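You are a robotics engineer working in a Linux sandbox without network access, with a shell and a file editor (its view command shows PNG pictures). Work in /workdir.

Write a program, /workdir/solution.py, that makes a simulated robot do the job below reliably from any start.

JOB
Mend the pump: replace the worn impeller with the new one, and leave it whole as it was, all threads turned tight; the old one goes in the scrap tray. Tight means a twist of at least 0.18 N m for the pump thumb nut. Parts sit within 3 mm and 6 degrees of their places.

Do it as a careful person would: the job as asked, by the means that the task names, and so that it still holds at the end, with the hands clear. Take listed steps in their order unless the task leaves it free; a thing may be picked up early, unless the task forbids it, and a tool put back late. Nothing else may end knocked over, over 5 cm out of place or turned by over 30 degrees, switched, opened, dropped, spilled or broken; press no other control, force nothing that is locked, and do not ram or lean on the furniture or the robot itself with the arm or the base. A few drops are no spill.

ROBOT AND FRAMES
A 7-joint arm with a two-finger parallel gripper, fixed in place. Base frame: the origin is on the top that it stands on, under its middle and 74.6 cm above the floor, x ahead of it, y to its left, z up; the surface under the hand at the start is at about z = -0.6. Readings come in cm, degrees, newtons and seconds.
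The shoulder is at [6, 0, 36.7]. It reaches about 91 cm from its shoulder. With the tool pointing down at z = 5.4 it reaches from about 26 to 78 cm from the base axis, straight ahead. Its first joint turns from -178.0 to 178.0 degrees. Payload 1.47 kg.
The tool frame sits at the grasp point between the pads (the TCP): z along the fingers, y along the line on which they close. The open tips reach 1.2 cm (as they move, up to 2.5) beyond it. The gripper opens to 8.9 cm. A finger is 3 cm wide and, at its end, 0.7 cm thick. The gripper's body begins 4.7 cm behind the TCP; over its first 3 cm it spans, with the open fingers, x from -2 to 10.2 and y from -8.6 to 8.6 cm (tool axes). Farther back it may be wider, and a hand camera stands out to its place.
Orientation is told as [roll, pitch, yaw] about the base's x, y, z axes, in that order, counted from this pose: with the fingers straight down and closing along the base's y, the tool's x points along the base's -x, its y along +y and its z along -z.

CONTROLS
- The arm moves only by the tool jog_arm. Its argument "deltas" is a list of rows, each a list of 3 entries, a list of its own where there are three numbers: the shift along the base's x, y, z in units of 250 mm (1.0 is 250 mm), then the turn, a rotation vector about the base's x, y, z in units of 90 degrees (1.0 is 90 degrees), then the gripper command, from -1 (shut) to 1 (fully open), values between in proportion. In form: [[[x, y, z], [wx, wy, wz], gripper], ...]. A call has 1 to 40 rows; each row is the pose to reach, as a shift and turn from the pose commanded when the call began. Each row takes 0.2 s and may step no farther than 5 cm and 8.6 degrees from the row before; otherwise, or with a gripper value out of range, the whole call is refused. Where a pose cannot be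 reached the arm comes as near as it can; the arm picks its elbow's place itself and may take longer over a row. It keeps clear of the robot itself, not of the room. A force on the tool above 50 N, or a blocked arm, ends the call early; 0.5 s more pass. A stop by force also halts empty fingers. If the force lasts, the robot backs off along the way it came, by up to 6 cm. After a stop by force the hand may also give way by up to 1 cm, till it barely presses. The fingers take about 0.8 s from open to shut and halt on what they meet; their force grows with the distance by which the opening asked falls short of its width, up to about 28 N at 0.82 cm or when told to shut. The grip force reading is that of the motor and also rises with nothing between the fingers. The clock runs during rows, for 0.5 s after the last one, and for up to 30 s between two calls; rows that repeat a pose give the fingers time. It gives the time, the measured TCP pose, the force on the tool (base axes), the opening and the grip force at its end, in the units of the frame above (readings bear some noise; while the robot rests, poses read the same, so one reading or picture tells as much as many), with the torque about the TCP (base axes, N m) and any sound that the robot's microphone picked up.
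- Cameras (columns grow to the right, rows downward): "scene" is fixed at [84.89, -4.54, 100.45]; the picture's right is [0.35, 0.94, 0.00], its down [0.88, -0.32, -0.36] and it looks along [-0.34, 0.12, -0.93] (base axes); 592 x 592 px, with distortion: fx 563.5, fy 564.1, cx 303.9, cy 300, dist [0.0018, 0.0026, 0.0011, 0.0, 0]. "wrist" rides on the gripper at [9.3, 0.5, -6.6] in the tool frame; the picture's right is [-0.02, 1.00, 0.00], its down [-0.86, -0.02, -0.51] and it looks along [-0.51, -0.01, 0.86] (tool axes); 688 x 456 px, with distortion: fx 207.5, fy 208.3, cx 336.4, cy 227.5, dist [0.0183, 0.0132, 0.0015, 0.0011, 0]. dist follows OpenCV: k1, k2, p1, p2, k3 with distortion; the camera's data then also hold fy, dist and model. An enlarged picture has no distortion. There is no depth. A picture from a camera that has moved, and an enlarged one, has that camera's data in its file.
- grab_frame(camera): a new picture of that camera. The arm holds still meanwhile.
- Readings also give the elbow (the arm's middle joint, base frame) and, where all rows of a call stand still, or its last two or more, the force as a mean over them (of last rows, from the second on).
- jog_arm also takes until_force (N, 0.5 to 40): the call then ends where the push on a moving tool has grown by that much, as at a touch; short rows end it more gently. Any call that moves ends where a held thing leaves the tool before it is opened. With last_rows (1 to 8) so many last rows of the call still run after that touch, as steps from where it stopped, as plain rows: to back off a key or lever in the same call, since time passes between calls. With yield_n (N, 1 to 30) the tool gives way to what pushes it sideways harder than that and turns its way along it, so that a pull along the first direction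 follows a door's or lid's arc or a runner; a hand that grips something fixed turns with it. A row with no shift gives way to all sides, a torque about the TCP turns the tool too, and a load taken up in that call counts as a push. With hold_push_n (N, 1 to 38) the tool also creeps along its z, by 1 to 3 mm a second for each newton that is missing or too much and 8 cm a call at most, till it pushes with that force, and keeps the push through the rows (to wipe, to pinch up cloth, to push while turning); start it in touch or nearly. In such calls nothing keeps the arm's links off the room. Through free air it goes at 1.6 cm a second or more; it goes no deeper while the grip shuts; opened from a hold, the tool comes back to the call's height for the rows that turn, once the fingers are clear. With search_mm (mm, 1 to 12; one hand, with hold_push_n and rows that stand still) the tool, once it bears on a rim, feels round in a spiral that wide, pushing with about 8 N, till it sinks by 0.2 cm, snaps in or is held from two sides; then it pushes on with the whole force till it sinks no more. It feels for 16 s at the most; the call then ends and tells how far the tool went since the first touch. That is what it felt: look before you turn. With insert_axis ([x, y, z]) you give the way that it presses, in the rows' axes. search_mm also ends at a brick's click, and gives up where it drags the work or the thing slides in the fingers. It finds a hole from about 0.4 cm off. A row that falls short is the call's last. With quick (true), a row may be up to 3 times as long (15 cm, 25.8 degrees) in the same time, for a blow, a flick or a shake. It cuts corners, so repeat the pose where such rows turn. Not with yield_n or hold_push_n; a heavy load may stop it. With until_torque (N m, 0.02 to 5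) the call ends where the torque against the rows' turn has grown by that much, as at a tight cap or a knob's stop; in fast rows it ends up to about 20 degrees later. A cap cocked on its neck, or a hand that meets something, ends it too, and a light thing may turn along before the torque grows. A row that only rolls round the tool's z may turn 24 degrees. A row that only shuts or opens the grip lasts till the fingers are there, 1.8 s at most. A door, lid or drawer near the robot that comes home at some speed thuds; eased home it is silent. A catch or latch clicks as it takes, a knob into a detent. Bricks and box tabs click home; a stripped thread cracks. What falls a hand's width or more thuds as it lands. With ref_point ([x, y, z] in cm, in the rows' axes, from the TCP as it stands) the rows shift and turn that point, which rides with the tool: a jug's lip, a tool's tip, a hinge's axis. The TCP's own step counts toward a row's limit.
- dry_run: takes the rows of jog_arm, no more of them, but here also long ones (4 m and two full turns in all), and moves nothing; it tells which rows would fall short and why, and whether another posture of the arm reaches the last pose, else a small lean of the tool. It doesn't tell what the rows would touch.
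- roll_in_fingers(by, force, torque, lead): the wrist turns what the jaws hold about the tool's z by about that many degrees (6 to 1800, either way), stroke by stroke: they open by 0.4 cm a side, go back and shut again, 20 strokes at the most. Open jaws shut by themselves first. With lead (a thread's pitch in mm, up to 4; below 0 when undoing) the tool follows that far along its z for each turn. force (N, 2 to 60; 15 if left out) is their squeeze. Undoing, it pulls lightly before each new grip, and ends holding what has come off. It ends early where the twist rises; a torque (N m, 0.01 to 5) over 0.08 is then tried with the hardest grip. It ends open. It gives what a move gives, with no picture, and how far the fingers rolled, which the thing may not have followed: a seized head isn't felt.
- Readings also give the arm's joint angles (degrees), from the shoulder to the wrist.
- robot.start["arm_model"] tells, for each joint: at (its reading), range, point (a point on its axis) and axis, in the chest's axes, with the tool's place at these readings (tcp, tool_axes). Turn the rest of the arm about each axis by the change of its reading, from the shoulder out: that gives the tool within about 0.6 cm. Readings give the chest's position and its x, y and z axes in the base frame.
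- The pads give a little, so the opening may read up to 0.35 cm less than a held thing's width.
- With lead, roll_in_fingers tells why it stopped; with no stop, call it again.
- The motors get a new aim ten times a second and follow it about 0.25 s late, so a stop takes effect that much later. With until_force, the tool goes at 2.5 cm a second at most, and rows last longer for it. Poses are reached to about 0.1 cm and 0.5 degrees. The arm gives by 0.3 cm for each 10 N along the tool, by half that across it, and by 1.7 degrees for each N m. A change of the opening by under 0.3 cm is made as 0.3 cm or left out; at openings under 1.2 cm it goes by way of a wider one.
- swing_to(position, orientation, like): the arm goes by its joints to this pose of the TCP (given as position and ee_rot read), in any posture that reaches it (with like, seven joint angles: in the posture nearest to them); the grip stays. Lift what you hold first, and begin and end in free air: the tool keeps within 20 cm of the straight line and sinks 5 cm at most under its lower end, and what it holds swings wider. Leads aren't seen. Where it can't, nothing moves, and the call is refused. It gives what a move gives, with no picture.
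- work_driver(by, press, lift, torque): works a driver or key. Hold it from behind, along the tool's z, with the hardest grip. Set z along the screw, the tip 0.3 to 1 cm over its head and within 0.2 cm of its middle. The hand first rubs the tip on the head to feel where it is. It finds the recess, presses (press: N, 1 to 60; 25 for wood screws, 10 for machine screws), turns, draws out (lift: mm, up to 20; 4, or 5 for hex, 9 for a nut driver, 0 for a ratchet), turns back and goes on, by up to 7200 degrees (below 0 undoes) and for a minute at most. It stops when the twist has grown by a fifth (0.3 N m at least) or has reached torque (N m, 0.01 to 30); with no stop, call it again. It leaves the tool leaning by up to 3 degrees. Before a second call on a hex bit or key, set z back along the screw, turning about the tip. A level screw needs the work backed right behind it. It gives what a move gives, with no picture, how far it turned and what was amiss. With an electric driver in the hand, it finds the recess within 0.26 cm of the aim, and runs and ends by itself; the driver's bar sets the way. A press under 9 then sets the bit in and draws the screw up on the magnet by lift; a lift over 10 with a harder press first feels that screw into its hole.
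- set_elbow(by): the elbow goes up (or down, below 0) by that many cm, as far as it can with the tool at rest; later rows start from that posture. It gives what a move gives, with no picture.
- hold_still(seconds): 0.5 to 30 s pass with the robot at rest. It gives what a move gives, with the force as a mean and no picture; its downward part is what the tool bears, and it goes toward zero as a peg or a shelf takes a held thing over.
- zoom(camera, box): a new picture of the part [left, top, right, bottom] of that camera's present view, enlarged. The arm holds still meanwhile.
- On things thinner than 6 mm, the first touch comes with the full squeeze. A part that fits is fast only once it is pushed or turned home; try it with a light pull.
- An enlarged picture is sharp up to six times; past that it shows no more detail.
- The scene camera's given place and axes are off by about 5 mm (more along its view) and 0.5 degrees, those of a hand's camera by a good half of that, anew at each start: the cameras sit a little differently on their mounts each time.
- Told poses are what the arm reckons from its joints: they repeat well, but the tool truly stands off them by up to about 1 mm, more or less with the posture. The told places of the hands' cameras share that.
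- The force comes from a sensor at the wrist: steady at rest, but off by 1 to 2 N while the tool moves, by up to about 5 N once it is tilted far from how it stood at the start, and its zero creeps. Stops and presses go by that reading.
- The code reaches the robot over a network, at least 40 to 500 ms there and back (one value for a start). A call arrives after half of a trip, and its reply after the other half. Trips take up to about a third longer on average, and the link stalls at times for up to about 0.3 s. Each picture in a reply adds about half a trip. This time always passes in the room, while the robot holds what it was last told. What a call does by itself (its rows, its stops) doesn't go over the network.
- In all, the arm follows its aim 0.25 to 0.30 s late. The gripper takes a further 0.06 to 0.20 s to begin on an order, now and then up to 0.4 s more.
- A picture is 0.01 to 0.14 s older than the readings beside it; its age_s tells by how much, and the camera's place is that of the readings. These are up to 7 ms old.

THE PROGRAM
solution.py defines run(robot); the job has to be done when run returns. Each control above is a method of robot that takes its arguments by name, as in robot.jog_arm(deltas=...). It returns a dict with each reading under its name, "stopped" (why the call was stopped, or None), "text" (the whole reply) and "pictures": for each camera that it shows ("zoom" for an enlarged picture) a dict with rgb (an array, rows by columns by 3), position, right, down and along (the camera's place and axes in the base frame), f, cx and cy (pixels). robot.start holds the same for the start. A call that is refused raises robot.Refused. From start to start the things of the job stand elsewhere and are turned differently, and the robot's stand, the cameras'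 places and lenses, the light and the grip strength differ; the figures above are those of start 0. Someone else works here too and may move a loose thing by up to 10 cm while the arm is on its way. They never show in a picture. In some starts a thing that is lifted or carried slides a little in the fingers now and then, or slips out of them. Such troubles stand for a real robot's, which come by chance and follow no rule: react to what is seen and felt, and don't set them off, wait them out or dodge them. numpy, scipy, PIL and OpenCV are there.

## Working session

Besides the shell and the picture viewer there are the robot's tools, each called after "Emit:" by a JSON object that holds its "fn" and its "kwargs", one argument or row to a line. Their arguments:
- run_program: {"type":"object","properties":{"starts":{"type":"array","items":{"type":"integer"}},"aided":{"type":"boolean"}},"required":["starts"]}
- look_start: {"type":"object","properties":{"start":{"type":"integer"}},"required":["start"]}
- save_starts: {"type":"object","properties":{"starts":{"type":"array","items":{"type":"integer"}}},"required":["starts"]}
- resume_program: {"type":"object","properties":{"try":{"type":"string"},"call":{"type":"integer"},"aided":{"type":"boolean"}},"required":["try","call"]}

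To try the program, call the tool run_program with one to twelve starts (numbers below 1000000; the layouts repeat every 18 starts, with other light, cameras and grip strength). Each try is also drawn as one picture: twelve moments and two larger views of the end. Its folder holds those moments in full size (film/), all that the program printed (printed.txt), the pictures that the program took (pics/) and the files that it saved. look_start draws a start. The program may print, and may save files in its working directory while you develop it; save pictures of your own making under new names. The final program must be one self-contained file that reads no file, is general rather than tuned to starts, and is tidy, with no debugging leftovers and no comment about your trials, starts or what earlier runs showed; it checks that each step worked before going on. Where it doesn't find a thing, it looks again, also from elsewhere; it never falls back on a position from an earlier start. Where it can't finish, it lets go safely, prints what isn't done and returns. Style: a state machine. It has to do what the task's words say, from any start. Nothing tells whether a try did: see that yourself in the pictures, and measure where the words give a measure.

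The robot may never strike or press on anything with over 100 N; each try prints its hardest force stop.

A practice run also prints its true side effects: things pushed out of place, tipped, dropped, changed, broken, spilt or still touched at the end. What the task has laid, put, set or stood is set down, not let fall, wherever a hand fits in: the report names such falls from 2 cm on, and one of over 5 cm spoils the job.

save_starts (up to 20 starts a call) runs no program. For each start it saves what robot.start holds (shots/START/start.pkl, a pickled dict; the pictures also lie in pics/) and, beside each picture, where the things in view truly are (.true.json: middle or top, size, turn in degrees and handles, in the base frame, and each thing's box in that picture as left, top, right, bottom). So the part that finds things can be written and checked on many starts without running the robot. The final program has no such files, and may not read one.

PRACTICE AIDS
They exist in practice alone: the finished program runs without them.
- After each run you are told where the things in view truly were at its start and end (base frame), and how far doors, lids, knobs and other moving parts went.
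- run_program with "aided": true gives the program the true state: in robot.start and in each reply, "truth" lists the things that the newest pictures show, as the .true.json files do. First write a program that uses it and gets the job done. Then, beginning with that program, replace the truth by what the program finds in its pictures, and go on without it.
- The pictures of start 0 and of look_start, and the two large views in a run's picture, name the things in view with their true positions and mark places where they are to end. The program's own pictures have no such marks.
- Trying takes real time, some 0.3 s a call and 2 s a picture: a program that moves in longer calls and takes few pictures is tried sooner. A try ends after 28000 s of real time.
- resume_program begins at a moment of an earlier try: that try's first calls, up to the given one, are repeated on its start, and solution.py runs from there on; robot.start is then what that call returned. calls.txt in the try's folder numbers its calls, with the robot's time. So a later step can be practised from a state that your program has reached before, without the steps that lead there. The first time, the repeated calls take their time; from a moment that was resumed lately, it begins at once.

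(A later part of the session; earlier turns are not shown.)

```bash
cd /workdir && grep -E "^(spot|\{|LEAN)" runs/013_start7/log.txt | cut -c1-600; grep -E "^(spot|LEAN)" runs/013_start12/log.txt | cut -c1-200; grep DRY runs/013_start7/log.txt | cut -c1-700
```

```text
spot [40.35 31.89 -0.39] 46.871
{'stopped': None, 'text': 'every row is in reach', 'every row is in reach': '', 'truth': [{'name': 'drain pump', 'centre': [52.5, 13.7, 4.7], 'size': [15.5, 13.0, 10.3], 'yaw': -12.0, 'tilt': 0, 'foot_top_z': [-0.4, 9.9]}, {'name': 'new impeller', 'centre': [24.7, 14.8, 1.4], 'size': [5.7, 5.7, 2.1], 'yaw': 117.0, 'tilt': 0, 'foot_top_z': [0.3, 2.4]}, {'name': 'lint strainer', 'centre': [52.3, 12.9, 9.7], 'size': [7.6, 7.6, 3.1], 'yaw': -12.0, 'tilt': 0, 'foot_top_z': [8.2, 11.3]}, {'name': 'pump cover', 'centre': [52.4, 12.9, 11.7], 'size': [15.5, 8.8, 6.0], 'yaw': -12.0, 'tilt': 0, 'foot_top
{'stopped': None, 'text': "would fall short: row 1, 2 (row 1: the arm would meet the robot's body; short by 1.2 cm and 0.0 degrees; another posture of the arm reaches the last pose)", 'would fall short': "row 1, 2 (row 1: the arm would meet the robot's body; short by 1.2 cm and 0.0 degrees; another posture of the arm reaches the last pose)", 'truth': [{'name': 'drain pump', 'centre': [52.5, 13.7, 4.7], 'size': [15.5, 13.0, 10.3], 'yaw': -12.0, 'tilt': 0, 'foot_top_z': [-0.4, 9.9]}, {'name': 'new impeller', 'centre': [24.7, 14.8, 1.4], 'size': [5.7, 5.7, 2.1], 'yaw': 117.0, 'tilt': 0, 'foot_top
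LEAN 0 -20 True tip height 0.004 F [-1.9 -0.9  5.4] T [-0.05 -0.1   0.01] [-96.7, -46.2, 143.4, 121.7, 56.6, 31.0, -19.3]
LEAN -15 130 True tip height 0.371 F [-1.1 -0.7  4.8] T [ 0.08  0.07 -0.02] [-106.0, -38.9, 157.1, 133.7, 11.5, 3.0, -127.6]
LEAN -30 130 True tip height 0.752 F [-1.6 -0.6  5.4] T [ 0.1  -0.   -0.05] [-84.4, -48.4, 135.0, 135.5, -37.9, -5.5, -69.6]
LEAN -38 130 True tip height 0.876 F [-1.5 -0.9  5.1] T [ 0.01 -0.03  0.  ] [-75.4, -55.7, 127.1, 131.5, -65.6, -4.7, -35.8]
LEAN 15 -10 True tip height 0.379 F [-1.  -0.6  6.6] T [-0.06 -0.15 -0.02] [-114.0, -38.7, 169.1, 128.2, 80.8, 0.4, -55.3]
LEAN 30 -40 True tip height 0.728 F [-1.  -1.5  5.8] T [-0.09 -0.03 -0.03] [9.4, 42.2, 37.0, 131.1, -111.4, 41.7, 137.3]
LEAN 45 -50 True tip height 1.03 F [-1.3 -0.3  4.6] T [-0.09  0.01  0.01] [16.7, 48.0, 40.6, 131.4, -113.3, 66.2, 153.9]
LEAN 60 -40 True tip height 1.249 F [-1.3 -1.7  6. ] T [-0.15  0.02 -0.02] [21.3, 53.9, 38.2, 136.6, -129.9, 84.8, 161.4]
LEAN 68 -50 True tip height 1.338 F [-1.3 -0.5  5.2] T [-0.1   0.05  0.09] [31.0, 60.6, 36.7, 128.0, -119.2, 96.9, 166.4]
LEAN 75 -50 True tip height 2.33 F [-0.1 -0.5  5.7] T [-0.12 -0.53 -0.03] [34.7, 62.7, 35.3, 126.6, -118.8, 103.1, 168.6]
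spot [ 61.2  -12.24  -0.8 ] 56.544
LEAN 0 0 True tip height -0.022 F [-1.8  0.6  4.9] T [ 0.   -0.08 -0.01] [-4.9, 48.5, -7.7, 102.3, 11.5, 30.0, -7.5]
LEAN -15 0 True tip height 0.369 F [-1.8  0.4  5.7] T [-0.07  0.01 -0.  ] [-6.2, 57.7, -8.4, 80.8, 8.8, 56.8, -5.0]
LEAN -30 20 True tip height 0.736 F [-1.9  0.1  4.4] T [-0.01 -0.   -0.1 ] [-5.8, 76.6, -6.7, 45.2, -1.8, 87.4, -16.0]
LEAN -38 50 True tip height 0.883 F [-0.7 -0.6  4. ] T [-0.01  0.02 -0.05] [1.2, 75.2, -6.5, 50.9, -17.0, 84.7, -33.4]
LEAN 15 40 True tip height 0.349 F [-1.7  0.5  4.3] T [ 0.13 -0.14  0.04] [-21.8, 45.2, 8.5, 113.3, 19.8, 11.9, -63.0]
LEAN 30 -150 True tip height 0.733 F [-1.2  0.4  5.6] T [ 0.01  0.01 -0.06] [7.2, 76.5, -30.0, 52.1, 16.7, 83.5, 148.3]
LEAN 45 20 True tip height 1.046 F [-2.1  1.3  6.5] T [-0.08 -0.01  0.01] [14.8, 75.7, -46.6, 116.8, -36.9, -69.3, 46.6]
LEAN 60 20 True tip height 1.287 F [-1.8  0.1  4.7] T [-0.    0.05  0.05] [9.0, 82.9, -38.2, 114.5, -20.8, -83.9, 34.9]
LEAN 68 20 True tip height 1.362 F [-1.3  0.6  4.9] T [-0.09  0.08 -0.04] [4.9, 87.0, -33.4, 110.1, -15.5, -90.3, 30.1]
LEAN 75 the arm does not follow
DRY 28 -30 [(0, True, 'every row is in reach'), (45, True, 'every row is in reach'), (90, True, 'every row is in reach'), (135, True, "would fall short: row 2 (row 2: the arm would meet the robot's body; short by 5.9 cm and 0.0 degrees; another posture of the arm reaches the last pose")]
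DRY 28 45 [(0, True, "would fall short: row 1, 2 (row 1: the arm would meet the robot's body; short by 2.9 cm and 7.0 degrees; no clear posture reaches the last pose from h"), (45, True, "would fall short: row 1 (row 1: the arm would meet the robot's body; short by 1.8 cm and 6.0 degrees; another posture of the arm reaches the last pose"), (90, True, 'every row is in reach'), (135, True, 'every row is in reach')]
DRY 28 60 [(0, True, "would fall short: row 1, 2 (row 1: the arm would meet the robot's body; short by 4.5 cm and 15.0 degrees; no clear posture reaches the last pose from "), (45, True, 'would fall short: row 2 (row 2: joint 7 at its end (1 is at the shoulder); short by 9.4 cm and 0.0 degrees; another posture of the arm reaches the las'), (90, True, 'every row is in reach'), (135, True, 'every row is in reach')]
DRY 45 -30 [(0, True, 'every row is in reach'), (45, True, 'every row is in reach'), (90, True, 'every row is in reach'), (135, True, 'every row is in reach')]
DRY 45 45 [(0, True, 'every row is in reach'), (45, True, 'every row is in reach'), (90, True, 'every row is in reach'), (135, True, 'every row is in reach')]
DRY 45 60 [(0, True, 'every row is in reach'), (45, True, 'every row is in reach'), (90, True, 'every row is in reach'), (135, True, 'every row is in reach')]
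DRY 60 -30 [(0, False, 'would fall short: row 1, 2 (row 1: the arm is stretched; short by 0.8 cm and 2.0 degrees; no clear posture reaches the last pose from here; it does wi'), (45, True, 'every row is in reach'), (90, True, 'every row is in reach'), (135, True, 'every row is in reach')]
DRY 60 45 [(0, True, 'every row is in reach'), (45, True, 'every row is in reach'), (90, True, 'every row is in reach'), (135, False, 'would fall short: row 1, 2 (row 1: joint 3 at its end (1 is at the shoulder); short by 1.0 cm and 9.0 degrees; no clear posture reaches the last pose ')]
DRY 60 60 [(0, True, 'would fall short: row 2 (row 2: joint 5 at its end (1 is at the shoulder); short by 2.6 cm and 0.0 degrees; another posture of the arm reaches the las'), (45, True, 'every row is in reach'), (90, True, 'every row is in reach'), (135, False, 'would fall short: row 1, 2 (row 1: the arm is stretched; short by 2.1 cm and 23.0 degrees; no clear posture reaches the last pose from here; it does w')]
```

```bash
cd /workdir && ls -la . src dev && wc -l src/*
```

```text
.:
total 100
drwxr-xr-x  9 agent agent  4096 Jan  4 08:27 .
drwxr-xr-x 22 root  root   4096 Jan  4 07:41 ..
drwxr-xr-x  2 agent agent  4096 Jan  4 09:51 dev
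drwxr-xr-x  2 agent agent  4096 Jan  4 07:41 pics
drwxr-xr-x 36 agent agent  4096 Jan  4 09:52 runs
drwxr-xr-x 22 agent agent  4096 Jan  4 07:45 shots
-rw-r--r--  1 agent agent 60434 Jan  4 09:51 solution.py
drwxr-xr-x  2 agent agent  4096 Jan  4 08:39 src
drwxr-xr-x  3 agent agent  4096 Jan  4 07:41 start0
drwxr-xr-x  2 agent agent  4096 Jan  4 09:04 tmp

dev:
total 80
drwxr-xr-x 2 agent agent 4096 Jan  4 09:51 .
drwxr-xr-x 9 agent agent 4096 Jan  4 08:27 ..
-rw-r--r-- 1 agent agent 4550 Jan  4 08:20 base.py
-rw-r--r-- 1 agent agent  561 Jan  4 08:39 build.py
-rwxr-xr-x 1 agent agent  195 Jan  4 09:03 calls.sh
-rw-r--r-- 1 agent agent  697 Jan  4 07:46 e1.py
-rw-r--r-- 1 agent agent 1322 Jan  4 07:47 e2.py
-rw-r--r-- 1 agent agent  295 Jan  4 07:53 e3.py
-rw-r--r-- 1 agent agent 2583 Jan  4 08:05 e4.py
-rw-r--r-- 1 agent agent 1755 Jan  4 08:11 e5.py
-rw-r--r-- 1 agent agent  458 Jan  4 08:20 e6.py
-rw-r--r-- 1 agent agent  760 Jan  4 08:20 e7.py
-rwxr-xr-x 1 agent agent  189 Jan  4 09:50 from.sh
-rw-r--r-- 1 agent agent 2825 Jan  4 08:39 hooks.py
-rw-r--r-- 1 agent agent 3625 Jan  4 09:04 lab.py
-rw-r--r-- 1 agent agent  693 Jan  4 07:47 mont.py
-rwxr-xr-x 1 agent agent  292 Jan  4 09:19 sum.sh
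-rw-r--r-- 1 agent agent 1057 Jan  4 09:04 x1.py
-rw-r--r-- 1 agent agent 2034 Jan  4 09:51 x2.py

src:
total 72
drwxr-xr-x 2 agent agent  4096 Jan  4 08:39 .
drwxr-xr-x 9 agent agent  4096 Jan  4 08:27 ..
-rw-r--r-- 1 agent agent   501 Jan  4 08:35 00_head.py
-rw-r--r-- 1 agent agent  2027 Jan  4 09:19 05_shapes.py
-rw-r--r-- 1 agent agent 19291 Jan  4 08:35 10_vision.py
-rw-r--r-- 1 agent agent  8047 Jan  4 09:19 20_arm.py
-rw-r--r-- 1 agent agent 25712 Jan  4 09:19 30_job.py
   15 src/00_head.py
   31 src/05_shapes.py
  420 src/10_vision.py
  193 src/20_arm.py
  529 src/30_job.py
 1188 total
```

```bash
cd /workdir && cat src/00_head.py src/05_shapes.py src/10_vision.py
```

```text
"""Replaces the worn impeller of the drain pump.

Things are found by fitting their outlines to the edges in the pictures. The class Job is the
state machine. Lengths are in cm, angles in degrees, forces in N and torques in N m.
"""
import itertools
from types import SimpleNamespace

import cv2
import numpy as np
from scipy.optimize import least_squares
from scipy.spatial.transform import Rotation

SEEN = 0.42           # the share of a thing's edges that a picture has to show
PIXEL_MIDDLE = 0.5
# Nominal measures. The size factor that the pump's parts share is fitted from the pictures.
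STUD_X, PIN_TOP, THREAD_PITCH = 6.72, 10.36, 0.1
IMPELLER_Z, CAP_Z, STRAINER_Z, RIM_Z, NUT_Z = 7.27, 9.40, 8.67, 9.16, 9.66
BOARD_HEIGHT, TRAY_FLOOR = 0.76, 0.4


def pin(x, radius, flat, low):
    return [Drum(radius, low, PIN_TOP - 0.2, x=x, edges="s"), Drum(flat, PIN_TOP - 0.2, PIN_TOP, x=x, edges="t")]


def placed(shape, x, z):
    return [solid.placed(x, z) for solid in shape.solids]


BODY = Shape(Slab(7.68, 5.75, 0.0, 0.6, edges="t"), Slab(3.2, 3.2, 0.6, 6.6, edges=""),
             Drum(4.42, 6.6, 7.1, edges=""), Drum(4.4, 7.1, STRAINER_Z, 3.9, edges=""),
             Drum(3.93, 7.1, STRAINER_Z, 3.45, edges="th"), Drum(4.42, STRAINER_Z, RIM_Z, 3.93, edges="th"),
             *pin(0, 0.39, 0.24, 7.1), *pin(STUD_X, 0.29, 0.19, RIM_Z), *pin(-STUD_X, 0.29, 0.19, RIM_Z))
ROUND_IMPELLER = Shape(Drum(2.88, 0.0, 0.27, edges="t"), Drum(0.87, 0.27, 2.11, 0.415, edges="tsh"))
IMPELLER = Shape(*ROUND_IMPELLER.solids, *(Slab(2.75, 0.105, 0.27, 0.93, yaw=a, edges="t") for a in (0, 60, 120)))
CAP = Shape(Drum(0.96, 0.0, 1.45, edges="bs"), Drum(0.885, 1.45, 1.59, edges="r"), Drum(0.7, 1.59, 1.66, edges=""))
STRAINER = Shape(Drum(3.8, 0.0, 0.29, edges="t"), Drum(2.18, 0.29, 3.07, edges="r"))
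ROUND_COVER = Shape(Drum(4.43, 0.0, 0.4, edges="t"), Drum(2.78, 0.4, 3.33), Drum(1.39, 3.33, 6.03, 1.035, edges="th"))
COVER = Shape(*ROUND_COVER.solids, Slab(7.8, 1.06, 0.0, 0.4),
              *(Drum(0.38, 0.39, 0.43, x=x, edges="t") for x in (STUD_X, -STUD_X)))
NUT = Shape(Drum(1.32, 0.48, 1.73, 0.31))
TRAY = Shape(Slab(6.9, 5.4, 0.0, 2.9, wall=0.45, edges="t"))
SHUT_PUMP = Shape(*BODY.solids, *placed(COVER, 0, RIM_Z), *placed(NUT, STUD_X, NUT_Z), *placed(NUT, -STUD_X, NUT_Z))
# The nuts may sit short of tight, so they take no part in the calibration.
SHUT_PUMP_BUT_NUTS = Shape(*BODY.solids, *placed(COVER, 0, RIM_Z),
                           *(Drum(1.4, NUT_Z, NUT_Z + 1.9, x=x, edges="") for x in (STUD_X, -STUD_X)))

# ---------------------------------------------------------------- geometry

UP = np.array([0.0, 0.0, 1.0])


def wrap(angle, period=360.0):
    return (angle + period / 2) % period - period / 2


def turn(vector):
    """Rotation matrix of a rotation vector in degrees."""
    return Rotation.from_rotvec(vector, degrees=True).as_matrix()


def heading(angle):
    return np.array([np.cos(np.radians(angle)), np.sin(np.radians(angle)), 0.0])


def at_height(point, z):
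    return np.array([point[0], point[1], z], float)


def apart(a, b):
    """Distance as seen from above."""
    return np.linalg.norm(np.asarray(a)[..., :2] - np.asarray(b)[..., :2], axis=-1)


def unit(vectors):
    return vectors / np.maximum(np.linalg.norm(vectors, axis=-1, keepdims=True), 1e-9)


class Pose:
    """Place, turn and size of a thing; score is the share of its edges that were seen."""

    def __init__(self, at, rot=np.eye(3), size=1.0, score=0.0):
        self.at, self.rot, self.size, self.score = np.array(at, float), rot, size, score

    def world(self, points):
        return self.at + self.size * np.asarray(points, float) @ self.rot.T

    def local(self, points):
        return (points - self.at) @ self.rot / self.size

    def carry(self, inner):
        """The pose of something that is given in this pose's frame."""
        return Pose(self.world(inner.at), self.rot @ inner.rot, self.size * inner.size)

    def relative(self, outer):
        return Pose(self.local(outer.at), self.rot.T @ outer.rot, outer.size / self.size)

    def shifted(self, shift):
        return Pose(self.at + shift, self.rot, self.size)

    @property
    def yaw(self):
        return np.degrees(np.arctan2(self.rot[1, 0], self.rot[0, 0]))

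    @property
    def tilt(self):
        return np.degrees(np.arccos(np.clip(self.rot[2, 2], -1, 1)))


# ---------------------------------------------------------------- shapes

class Drum:
    """An upright cylinder or tube. Its edges: t(op), b(ottom), s(ide), h(ole), r(ounded top)."""

    def __init__(self, radius, low, high, bore=0.0, x=0.0, edges="tbsh"):
        self.radius, self.low, self.high, self.bore = radius, low, high, bore
        self.x, self.edges = x, edges

    def covers(self, x, y):
        squared = (x - self.x) ** 2 + y ** 2
        return (squared < self.radius ** 2) & (squared >= self.bore ** 2)

    def outlines(self):
        for radius, sign in ((self.radius, 1), (self.bore, -1)):
            if radius and (sign > 0 or "h" in self.edges):
                angles = np.linspace(0, 360, int(14 + 12 * radius), endpoint=False)
                out = np.array([heading(a) for a in angles])
                yield radius * out + [self.x, 0, 0], sign * out

    def contours(self, eye):
        """The edges that depend on where the eye is, as points, outward normals and tangents."""
        middle = np.array([self.x, 0.0, 0.0])
        distance = apart(eye, middle)
        facing = np.degrees(np.arctan2(eye[1], eye[0] - self.x))
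        graze = np.degrees(np.arccos(self.radius / max(distance, self.radius)))
        if "s" in self.edges and graze > 45:
            heights = np.arange(self.low + 0.15, self.high - 0.05, 0.3)[:, None]
            for out in (heading(facing + graze), heading(facing - graze)):
                yield middle + self.radius * out + heights * UP, out + 0 * heights, UP + 0 * heights
        if "r" in self.edges:
            out = np.array([heading(facing + a) for a in np.linspace(graze, 360 - graze, 16)])
            yield middle + self.radius * out + self.high * UP, out, np.cross(UP, out)

    def placed(self, x, z):
        return Drum(self.radius, self.low + z, self.high + z, self.bore, self.x + x, self.edges)


class Slab:
    """A level plate, or with a wall thickness a frame."""

    def __init__(self, half_x, half_y, low, high, wall=None, yaw=0.0, edges="tb"):
        self.half, self.low, self.high = np.array([half_x, half_y]), low, high
        self.wall, self.yaw, self.edges = wall, yaw, edges

    def covers(self, x, y):
        cos, sin, _ = heading(self.yaw)
        depth = np.minimum(self.half[0] - abs(cos * x + sin * y), self.half[1] - abs(cos * y - sin * x))
        return (depth > 0) & (depth < (self.wall or np.inf))

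    def outlines(self):
        for inset, sign in ((0, 1), (self.wall, -1))[:2 if self.wall else 1]:
            half = self.half - inset
            for side in range(4):
                out, along = heading(self.yaw + 90 * side), heading(self.yaw + 90 * side + 90)
                length = half[1 - side % 2] - 0.3
                steps = np.linspace(-length, length, int(2 + 3 * length) * int(length > 0))[:, None]
                yield half[side % 2] * out + steps * along, sign * out + 0 * steps

    def contours(self, eye):
        return ()

    def placed(self, x, z):
        return Slab(*self.half, self.low + z, self.high + z, self.wall, self.yaw, self.edges)


class Shape:
    """A union of drums and slabs that knows which of its edges an eye can see."""

    RAY_STEPS = np.concatenate([np.geomspace(0.05, 1, 10), np.arange(1.25, 12, 0.3)])

    def __init__(self, *solids):
        self.solids = solids
        self.height = max(solid.high for solid in solids)
        rims = []
        for solid in solids:
            for name, z, inward in (("t", solid.high, -UP), ("b", solid.low, UP)):
                for points, out in solid.outlines() if name in solid.edges else ():
                    points = points + z * UP
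                    bare = ~self.contains(points + 0.02 * (out + inward))
                    rims.append((points[bare], out[bare], np.cross(UP, out[bare])))
        self.rims = rims
        self.radius = apart(np.concatenate([rim[0] for rim in rims]), (0, 0)).max()

    def contains(self, points):
        x, y, z = np.moveaxis(points, -1, 0)
        return np.any([s.covers(x, y) & (z > s.low) & (z < s.high) for s in self.solids], axis=0)

    def edges(self, pose, view):
        """Points and tangents, in the base frame, of the edges that the view shows."""
        eye = pose.local(view.origin)
        contours = [contour for solid in self.solids for contour in solid.contours(eye)]
        points, out, tangents = (np.concatenate(part) for part in zip(*self.rims, *contours))
        rays = (points + 0.02 * out)[:, None] + unit(eye - points)[:, None] * self.RAY_STEPS[:, None]
        seen = ~self.contains(rays).any(axis=1) & ~view.hides(pose.world(points))
        return pose.world(points[seen]), tangents[seen] @ pose.rot.T


#SHAPES

# ---------------------------------------------------------------- vision

class View:
    """A picture with its camera. mount corrects the camera: a shift and a turn in its own axes."""

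    def __init__(self, picture, mount=np.zeros(6), tool=None, opening=0.0):
        self.focal = np.array([picture["f"], picture.get("fy", picture["f"])], float)
        self.centre = np.array([picture["cx"], picture["cy"]], float) - PIXEL_MIDDLE
        rgb = np.ascontiguousarray(picture["rgb"])
        if picture.get("dist") is not None:
            matrix = np.diag([*self.focal, 1.0])
            matrix[:2, 2] = self.centre
            rgb = cv2.undistort(rgb, matrix, np.array(picture["dist"], float))
        self.rgb = rgb.astype(np.float32)
        self.tone = cv2.GaussianBlur(np.log(self.rgb + 25), (0, 0), 0.8)
        self.extent = np.array(rgb.shape[1::-1])
        self.told = (np.array(picture["position"], float),
                     np.array([picture[k] for k in ("right", "down", "along")], float))
        self.tool, self.opening, self.load = tool, opening, []
        self.correct(mount)

    def correct(self, mount):
        origin, axes = self.told
        self.mount = mount
        self.origin, self.axes = origin + mount[:3] @ axes, turn(mount[3:]) @ axes

    def project(self, points):
        seen = (points - self.origin) @ self.axes.T
        return self.centre + self.focal * seen[..., :2] / np.maximum(seen[..., 2:], 0.5)

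    def pixels_per_cm(self, point):
        return self.focal[0] / max((point - self.origin) @ self.axes[2], 3.0)

    def shows(self, pixels, margin=3):
        return ((pixels > margin) & (pixels < self.extent - 1 - margin)).all(axis=-1)

    def hides(self, points):
        """Which points lie behind the fingers, or behind the part that they hold."""
        hidden = np.zeros(len(points), bool)
        if self.tool is not None:
            rays = points - self.origin
            ranges = np.minimum(np.arange(7, 16, 0.2), np.linalg.norm(rays, axis=1)[:, None] - 0.05)
            rays = self.origin + unit(rays)[:, None] * ranges[..., None]
            x, y, z = np.moveaxis(self.tool.local(rays), -1, 0)
            back, out = tip_length(self.opening) + 0.1 - z, abs(y) - self.opening / 2
            hidden = ((back > 0) & (abs(x) < 1.7) & (out > -0.06) & (out < 0.9 + 0.45 * back)).any(axis=1)
            for shape, pose in self.load:
                hidden |= shape.contains(pose.local(rays) * [0.96, 0.96, 1]).any(axis=1)
        return hidden

    def colour(self, points):
        pixels = self.project(points)
        return np.median(sample(self.rgb, pixels[None])[0], axis=0) + 4


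def sample(image, pixels):
    pixels = pixels.astype(np.float32)
    return cv2.remap(image, pixels[..., 0], pixels[..., 1], cv2.INTER_LINEAR,
                     borderMode=cv2.BORDER_REPLICATE)


def level_grid(middle, reach, step):
    ticks = step * np.arange(-int(reach / step), int(reach / step) + 1)
    x, y = np.meshgrid(ticks, ticks)
    return middle + np.dstack([x, y, 0 * x])


def edge_field(view, grid, step):
    """Edge directions (doubled angle) of the picture as laid on a level grid, whatever their contrast."""
    pixels = view.project(grid)
    blur = 0.4 * step * view.pixels_per_cm(grid[len(grid) // 2, len(grid) // 2])
    plan = cv2.GaussianBlur(sample(cv2.GaussianBlur(view.tone, (0, 0), blur), pixels), (0, 0), 0.6)
    slope = (cv2.Scharr(plan, -1, 1, 0) + 1j * cv2.Scharr(plan, -1, 0, 1)) / 32
    power = (abs(slope) ** 2).mean(axis=2)
    floor = 0.5 * cv2.GaussianBlur(power, (0, 0), 2.5) + 0.012 ** 2
    return ((slope ** 2).mean(axis=2) / (power + floor) * view.shows(pixels)).astype(np.complex64)


def search(view, shape, guesses, reach, step, count=1):
    """Slides each guessed pose sideways by up to reach and gives the best separate matches."""
    middle = guesses[0].world(UP * shape.height / 2)
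    above = view.origin[2] - middle[2]
    cells = int(reach / step)
    tiles = int(np.ceil(reach / max(0.14 * above, 2.0)))
    half = int(np.ceil((cells + 0.5) / tiles - 0.5))
    grid = level_grid(middle, reach + 1.3 * shape.radius + 0.6 * shape.height + 1, step)
    field, span = edge_field(view, grid, step), len(grid)

    def on_plan(points):
        rays = points - view.origin
        flat = view.origin[:2] + rays[:, :2] * above / np.maximum(-rays[:, 2:], 1.0)
        return (flat - middle[:2]) / step + span // 2

    found = []
    offsets = (np.arange(tiles) - (tiles - 1) / 2) * (2 * half + 1) * step
    for guess, dx, dy in itertools.product(guesses, offsets, offsets):
        pose = guess.shifted([dx, dy, 0])
        points, tangents = shape.edges(pose, view)
        spots = on_plan(points)
        along = unit(on_plan(points + 0.05 * tangents) - spots)
        total = np.zeros((2 * half + 1,) * 2, np.complex64)
        for (u, v), weight in zip(np.rint(spots).astype(int), -(along @ [1, -1j]) ** 2):
            if half <= min(u, v) and max(u, v) < span - half:
                total += field[v - half:v + half + 1, u - half:u + half + 1] * np.complex64(weight)
        scores = total.real / max(len(points), 20)
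        for _ in range(min(count, 2)):
            v, u = np.unravel_index(scores.argmax(), scores.shape)
            found.append(pose.shifted([(u - half) * step, (v - half) * step, 0]))
            found[-1].score = float(scores[v, u])
            cv2.circle(scores, (int(u), int(v)), int(1.5 / step), -1.0, -1)
    best = []
    for pose in sorted(found, key=lambda p: -p.score):
        if len(best) < count and all(apart(pose.at, other.at) > 1.5 for other in best):
            best.append(pose)
    return best


def match_edges(view, shape, pose, window):
    """Pairs the shape's edge points with edges of the picture that lie within window (cm)."""
    points, tangents = shape.edges(pose, view)
    inside = view.shows(view.project(points), 6)
    points, tangents = points[inside], tangents[inside]
    if not len(points):
        return None
    pixels = view.project(points)
    along = unit(view.project(points + 0.05 * tangents) - pixels)
    across = along[:, ::-1] * [1, -1]
    density = view.pixels_per_cm(points.mean(axis=0))
    width = max(window * density, 1.8)
    offsets = np.arange(-np.ceil(width) - 2, np.ceil(width) + 2.1, 0.5)
    line = pixels[:, None] + across[:, None] * offsets[:, None]
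    spread = np.clip(0.035 * density, 0.5, 2.5)
    behind, here, ahead = (sample(view.tone, line + k * spread * along[:, None]) for k in (-1, 0, 1))
    profile = (behind + here + ahead) / 3
    slope = np.sqrt(((profile[:, 4:] - profile[:, :-4]) ** 2).mean(axis=2)) / 2
    skew = np.sqrt(((ahead - behind)[:, 3:-3] ** 2).mean(axis=2)) / (2 * spread)
    left, mid, right, offsets = slope[:, :-2], slope[:, 1:-1], slope[:, 2:], offsets[3:-3]
    peak = (mid >= left) & (mid > right) & (mid > 0.014) & (skew < 0.5 * mid + 0.004)
    merit = peak * np.sqrt(np.minimum(mid, 0.1)) * np.exp(-(offsets / width) ** 2)
    pick = np.arange(len(points)), merit.argmax(axis=1)
    bend = np.minimum(left[pick] - 2 * mid[pick] + right[pick], -1e-6)
    shift = offsets[pick[1]] + 0.25 * (left[pick] - right[pick]) / bend
    good = merit[pick] > 0
    return SimpleNamespace(
        view=view, points=pose.local(points[good]), across=across[good], tried=len(points),
        pixels=(pixels + shift[:, None] * across)[good], noise=max(0.5, 0.014 * density),
        weight=np.sqrt(np.minimum(mid[pick][good] / 0.05, 1)))


def misfit(match, pose):
    error = match.view.project(pose.world(match.points)) - match.pixels
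    return (error * match.across).sum(axis=1) / match.noise


def slack(xy=0.0, z=0.0, tilt=0.0, yaw=0.0, size=0.0, mount=(0.0, 0.0)):
    """How far each unknown of a fit is expected to be off; zero holds it fixed."""
    return np.array([xy, xy, z, tilt, tilt, yaw, size] + [mount[0]] * 3 + [mount[1]] * 3)


def solve(matches, shape, guess, freedom, start=None):
    """Least squares on matched edges. Gives the pose and the values of the unknowns."""
    free = freedom > 0
    pivot = UP * shape.height / 2

    def apply(values):
        change = np.zeros(len(freedom))
        change[free] = values * freedom[free]
        for match in matches if free[7] else ():
            match.view.correct(change[7:])
        rot, size = turn(change[3:6]) @ guess.rot, guess.size * (1 + change[6])
        return Pose(guess.world(pivot) + change[:3] - size * rot @ pivot, rot, size)

    def residuals(values):
        pose = apply(values)
        errors = np.concatenate([misfit(match, pose) for match in matches])
        softened = np.sign(errors) * 2 * np.sqrt(np.log1p(errors ** 2 / 4))
        return np.concatenate([softened * np.concatenate([m.weight for m in matches]), values])

    values = least_squares(residuals, np.zeros(free.sum()) if start is None else start,
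                           method="lm", max_nfev=300, xtol=1e-4, ftol=1e-5).x
    return apply(values), values


def refine(views, shape, guess, freedom, windows=(0.2, 0.1, 0.05)):
    """Fits the shape to the edges of the pictures, in ever narrower windows."""
    pose, values = guess, None
    for window in windows:
        matches = [m for m in (match_edges(view, shape, pose, window) for view in views) if m]
        if sum(len(m.points) for m in matches) < 8:
            return guess.shifted(0)
        pose, values = solve(matches, shape, guess, freedom, values)
    hits = sum((m.weight * (abs(misfit(m, pose)) < 2)).sum() for m in matches)
    pose.score = hits / max(sum(m.tried for m in matches), 16 * len(views))
    return pose


def spot(view, shape, guesses, reach, freedom, count=1):
    """Search and fit in one: the matches within reach of the guesses, the best first."""
    step = max(0.07, reach / 150, 1 / view.pixels_per_cm(guesses[0].at))
    fits = []
    for rough in search(view, shape, guesses, reach, step, count):
        fit = refine([view], shape, rough, freedom, (max(0.15, 1.5 * step), 0.1, 0.05))
        fit.score = (fit.score + min(1.3 * rough.score, 1)) / 2 if count > 1 else fit.score
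        fits.append(fit)
    return sorted(fits, key=lambda pose: -pose.score)


def spun(pose, angles):
    """The pose turned about the vertical by each of the angles."""
    return [Pose(pose.at, turn(UP * angle) @ pose.rot, pose.size) for angle in angles]


def calibrate(views, guess):
    """Finds the shut pump's pose and size together with the error of the hand camera's mount."""
    matches = []
    guesses = [pose.shifted(UP * z) for pose in spun(guess, (-2, 0, 2)) for z in (-1.6, -0.8, 0, 0.8, 1.6)]
    for view in views:
        rough = search(view, SHUT_PUMP, guesses, 2.0, 0.1)[0]
        pose = refine([view], SHUT_PUMP, rough, slack(xy=0.5, z=1, tilt=0.5, yaw=3), (0.3, 0.2, 0.1, 0.05))
        if pose.score > SEEN:
            matches.append(match_edges(view, SHUT_PUMP, pose, 0.05))
            matches[-1].noise *= 5
    if len(matches) < len(views):
        return guess.shifted(0), views[0].mount
    freedom = slack(xy=2, z=0.4, yaw=3, size=0.05, mount=(0.3, 0.4))
    pose, _ = solve(matches, SHUT_PUMP, guess, freedom)
    pose = refine(views, SHUT_PUMP_BUT_NUTS, pose, freedom, (0.1, 0.05, 0.04))
    return pose, views[0].mount


class TableMap:
    """How far each place around the pump is from anything that is not bare table top."""

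    STEP, REACH = 0.25, 42

    def __init__(self, view, pump):
        self.middle = pump.at
        grid = level_grid(pump.at, self.REACH, self.STEP)
        pixels = view.project(grid)
        plan = sample(cv2.medianBlur(view.rgb.astype(np.uint8), 5), pixels)
        tone = cv2.GaussianBlur(np.log(plan.astype(np.float32) + 12), (0, 0), 1.0)
        hue = np.diff(tone, axis=2) * [1.5, 1.0]
        distance = apart(grid, pump.at)
        around = (distance > 11) & (distance < 22) & view.shows(pixels)
        strange = np.linalg.norm(hue - np.median(hue[around], axis=0), axis=2) > 0.3
        steps = np.sqrt(sum(np.gradient(np.dstack([0.4 * tone, hue]), axis=k) ** 2 for k in (0, 1)).sum(axis=2))
        taken = (strange | (steps > 0.06) | ~view.shows(pixels)).astype(np.uint8)
        _, patches, sizes, _ = cv2.connectedComponentsWithStats(taken)
        taken[sizes[patches, cv2.CC_STAT_AREA] < 40] = 0
        _, regions = cv2.connectedComponents(1 - cv2.dilate(taken, np.ones((3, 3), np.uint8)))
        share = np.bincount(regions[around], minlength=regions.max() + 1) / around.sum()
        bare = (regions > 0) & (share[regions] > 0.08)
        self.distances = cv2.distanceTransform(bare.astype(np.uint8), cv2.DIST_L2, 5) * self.STEP

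    def room(self, points):
        cells = (np.atleast_2d(points)[:, :2] - self.middle[:2] + self.REACH) / self.STEP
        return sample(self.distances, cells[None])[0]
```

```bash
cd /workdir && cat src/20_arm.py
```

```text
# ---------------------------------------------------------------- arm

POINTING_DOWN = np.diag([-1.0, 1.0, -1.0])
SHOULDER = np.array([6.0, 0.0, 36.7])
WIDE_OPEN = 8.9
FINGER_HALF_WIDTH = 1.5
GIVE, SIDE_GIVE = 0.035, 0.025  # cm for each N on the tool


class Trouble(Exception):
    """A step did not work out."""


class Slipped(Exception):
    """The held part has left the fingers."""


def tip_length(opening):
    """How far the fingertips, which swing on links, reach beyond the TCP."""
    return np.sqrt(5.5 ** 2 - (opening / 2 - 0.9) ** 2) - 3.004


def bearing(point):
    return np.degrees(np.arctan2(point[1] - SHOULDER[1], point[0] - SHOULDER[0]))


def stance(at, yaw, lean=0.0):
    """A tool pose that points down but for a lean about the line on which the fingers close."""
    return Pose(at, turn(UP * yaw) @ turn([0, lean, 0]) @ POINTING_DOWN)


def rolled(at, angle=0.0):
    """The upright tool pose with the last joint at this angle from the middle of its range."""
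    return stance(at, bearing(at) + 180 + angle)


def roll(tool):
    return wrap(np.degrees(np.arctan2(tool.rot[0, 1], -tool.rot[1, 1])) - bearing(tool.at))


def reachable(tool):
    along = tool.rot[:, 2]
    flange = tool.at - 24.7 * along - SHOULDER
    wrist = flange - 7.6 * unit(flange - along * (flange @ along))
    return 15.5 < np.linalg.norm(wrist) < 63.5 and abs(roll(tool)) < 155


def turn_between(start, end):
    return Rotation.from_matrix(end @ start.T).as_rotvec(degrees=True)


def line(start, end, pace=3.5, turning=7.0):
    """The poses, one for each row, of a straight move that keeps the last joint within its range."""
    spin = bearing(end.at) + roll(end) - bearing(start.at) - roll(start)
    tip = turn_between(start.rot, turn(-UP * spin) @ end.rot)
    rows = max(np.linalg.norm(end.at - start.at) / pace, np.linalg.norm([spin, *tip]) / turning, 1)
    return [Pose(start.at + t * (end.at - start.at), turn(UP * t * spin) @ turn(t * tip) @ start.rot)
            for t in np.linspace(0, 1, int(np.ceil(rows - 1e-6)) + 1)[1:]]


class Arm:
    """Moves, grips and feels. tool is the measured pose, aim the one that the robot was told."""

    def __init__(self, robot):
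        self.robot = robot
        self.read(robot.start)
        self.aim, self.asked, self.idle, self.holding = self.tool, self.opening, self.force, False

    def read(self, reply):
        rot = Rotation.from_euler("xyz", reply["ee_rot"], degrees=True).as_matrix()
        self.tool = Pose(reply["position"], rot @ POINTING_DOWN)
        self.force = np.array(reply["wrist_force"], float)
        self.twist, self.opening = reply["ft_torque"][2], reply["gripper_width"]
        dev_reply(self, reply)  #DEV
        return reply["stopped"]

    @property
    def load(self):
        """The force on the tool, less what the sensor last read in free air."""
        return self.force - self.idle

    def send(self, poses, **stops):
        rows, last = [], np.zeros(3)
        for pose in poses:
            vector = turn_between(self.aim.rot, pose.rot)
            if np.linalg.norm(vector - last) > 180:
                vector *= 1 - 360 / np.linalg.norm(vector)
            last = vector
            rows.append([((pose.at - self.aim.at) / 25).tolist(), (vector / 90).tolist(),
                         float(min(2 * self.asked / WIDE_OPEN - 1, 1))])
        stopped = self.read(self.robot.jog_arm(deltas=rows, **stops))
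        self.aim = self.tool if stopped else poses[-1]
        return stopped

    def follow(self, poses, **stops):
        """Runs through the poses. Gives the reason if the robot stopped on the way."""
        opening, stopped = self.opening, None
        while poses and not stopped:
            stopped, poses = self.send(poses[:40], **stops), poses[40:]
        if self.holding and self.opening < opening - 0.3:
            self.send([self.aim] * 4)
        if self.holding and self.opening < 0.5:
            self.holding = False
            raise Slipped
        return stopped

    def move(self, *goals):
        """Goes through free air by way of the goals."""
        poses = [pose for start, end in zip((self.aim, *goals), goals) for pose in (*line(start, end), end)]
        stopped = self.follow(poses)
        error = self.tool.at - goals[-1].at
        if stopped or np.linalg.norm(error) > 1.0:
            self.aim = self.tool
            raise Trouble(f"the arm did not get to {goals[-1].at.round(1)}")
        self.aim = Pose(self.aim.at + error / 2, turn(turn_between(self.aim.rot, self.tool.rot) / 2) @ self.aim.rot)
        self.idle = self.force

    def settle(self, goal):
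        """Goes to the goal as exactly as the play of the joints allows."""
        for _ in range(3):
            self.move(goal)
            if apart(self.tool.world(UP * 3), goal.world(UP * 3)) < 0.07:
                return

    def rise(self, z):
        if self.tool.at[2] < z - 0.5:
            self.move(Pose(at_height(self.aim.at, z), self.aim.rot))

    def travel(self, goal, z):
        """Goes up to the height z, across and down to the goal."""
        corners = [Pose(at_height(pose.at, z), pose.rot) for pose in (self.aim, goal) if pose.at[2] < z - 0.5]
        self.move(*corners, goal)

    def swing(self, at):
        """Goes by the joints to the posture with the elbow up and the last joint in the middle."""
        self.read(self.robot.swing_to(position=at.tolist(), orientation=[0, 0, float(wrap(bearing(at) + 180))],
                                      like=[float(bearing(at)), -10, 0, 120, 0, 65, 0]))
        self.aim = rolled(at)

    def give_way(self):
        """The sideways shift that takes the side load off the tool."""
        return SIDE_GIVE * at_height(self.load, 0)

    def strain(self, rise, force):
        """Goes up or down in small steps, giving way to the side. Tells whether the force held it back."""
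        sign, start = np.sign(rise), self.tool.at[2]
        for _ in range(25):
            missing = force + sign * self.load[2]
            if missing <= 0:
                return True
            if sign * (self.tool.at[2] - start) >= abs(rise):
                return False
            step = UP * sign * np.clip(GIVE * missing + 0.05, 0.1, 0.35) + self.give_way()
            self.follow([self.aim.shifted(step / 2), self.aim.shifted(step)])
        raise Trouble("the arm does not follow")

    def feel(self, z, force=3.0, pace=0.5):
        """Goes up or down to the height z. Tells whether something held the tool back with the force."""
        sign, bearing_on = np.sign(z - self.tool.at[2]), False
        while sign * (z - self.tool.at[2]) > 0:
            if not bearing_on:
                goal = Pose(at_height(self.aim.at, z), self.aim.rot)
                stopped = self.follow(line(self.aim, goal, pace), until_force=5)
                self.aim = Pose(at_height(goal.at, self.aim.at[2]), goal.rot)
                if not stopped and -sign * self.load[2] < 2:
                    break
            if self.strain(sign * 0.25, force):
                return True
            bearing_on = -sign * self.load[2] > 2
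        return False

    def ease(self):
        """Takes the load off the tool."""
        self.follow(line(self.aim, Pose(self.tool.at, self.aim.rot), 0.4))

    def spin(self, angle, lead=0.0, turning=22.5, **stops):
        """Rolls the tool by the angle, anticlockwise from above, and rises by lead for each turn."""
        start = self.aim.shifted(self.give_way())
        angles = np.linspace(0, angle, int(np.ceil(abs(angle) / turning)) + 1)
        return self.follow([Pose(start.at + UP * lead * a / 360, turn(-a * start.rot[:, 2]) @ start.rot)
                            for a in angles], **stops)

    def open(self, opening):
        self.asked, self.holding = opening, False
        self.follow([self.aim])

    def grip(self, width):
        """Shuts the fingers. Tells whether they hold something of that width."""
        self.open(0.0)
        self.holding = abs(self.opening - width) < 0.35
        return self.holding
```

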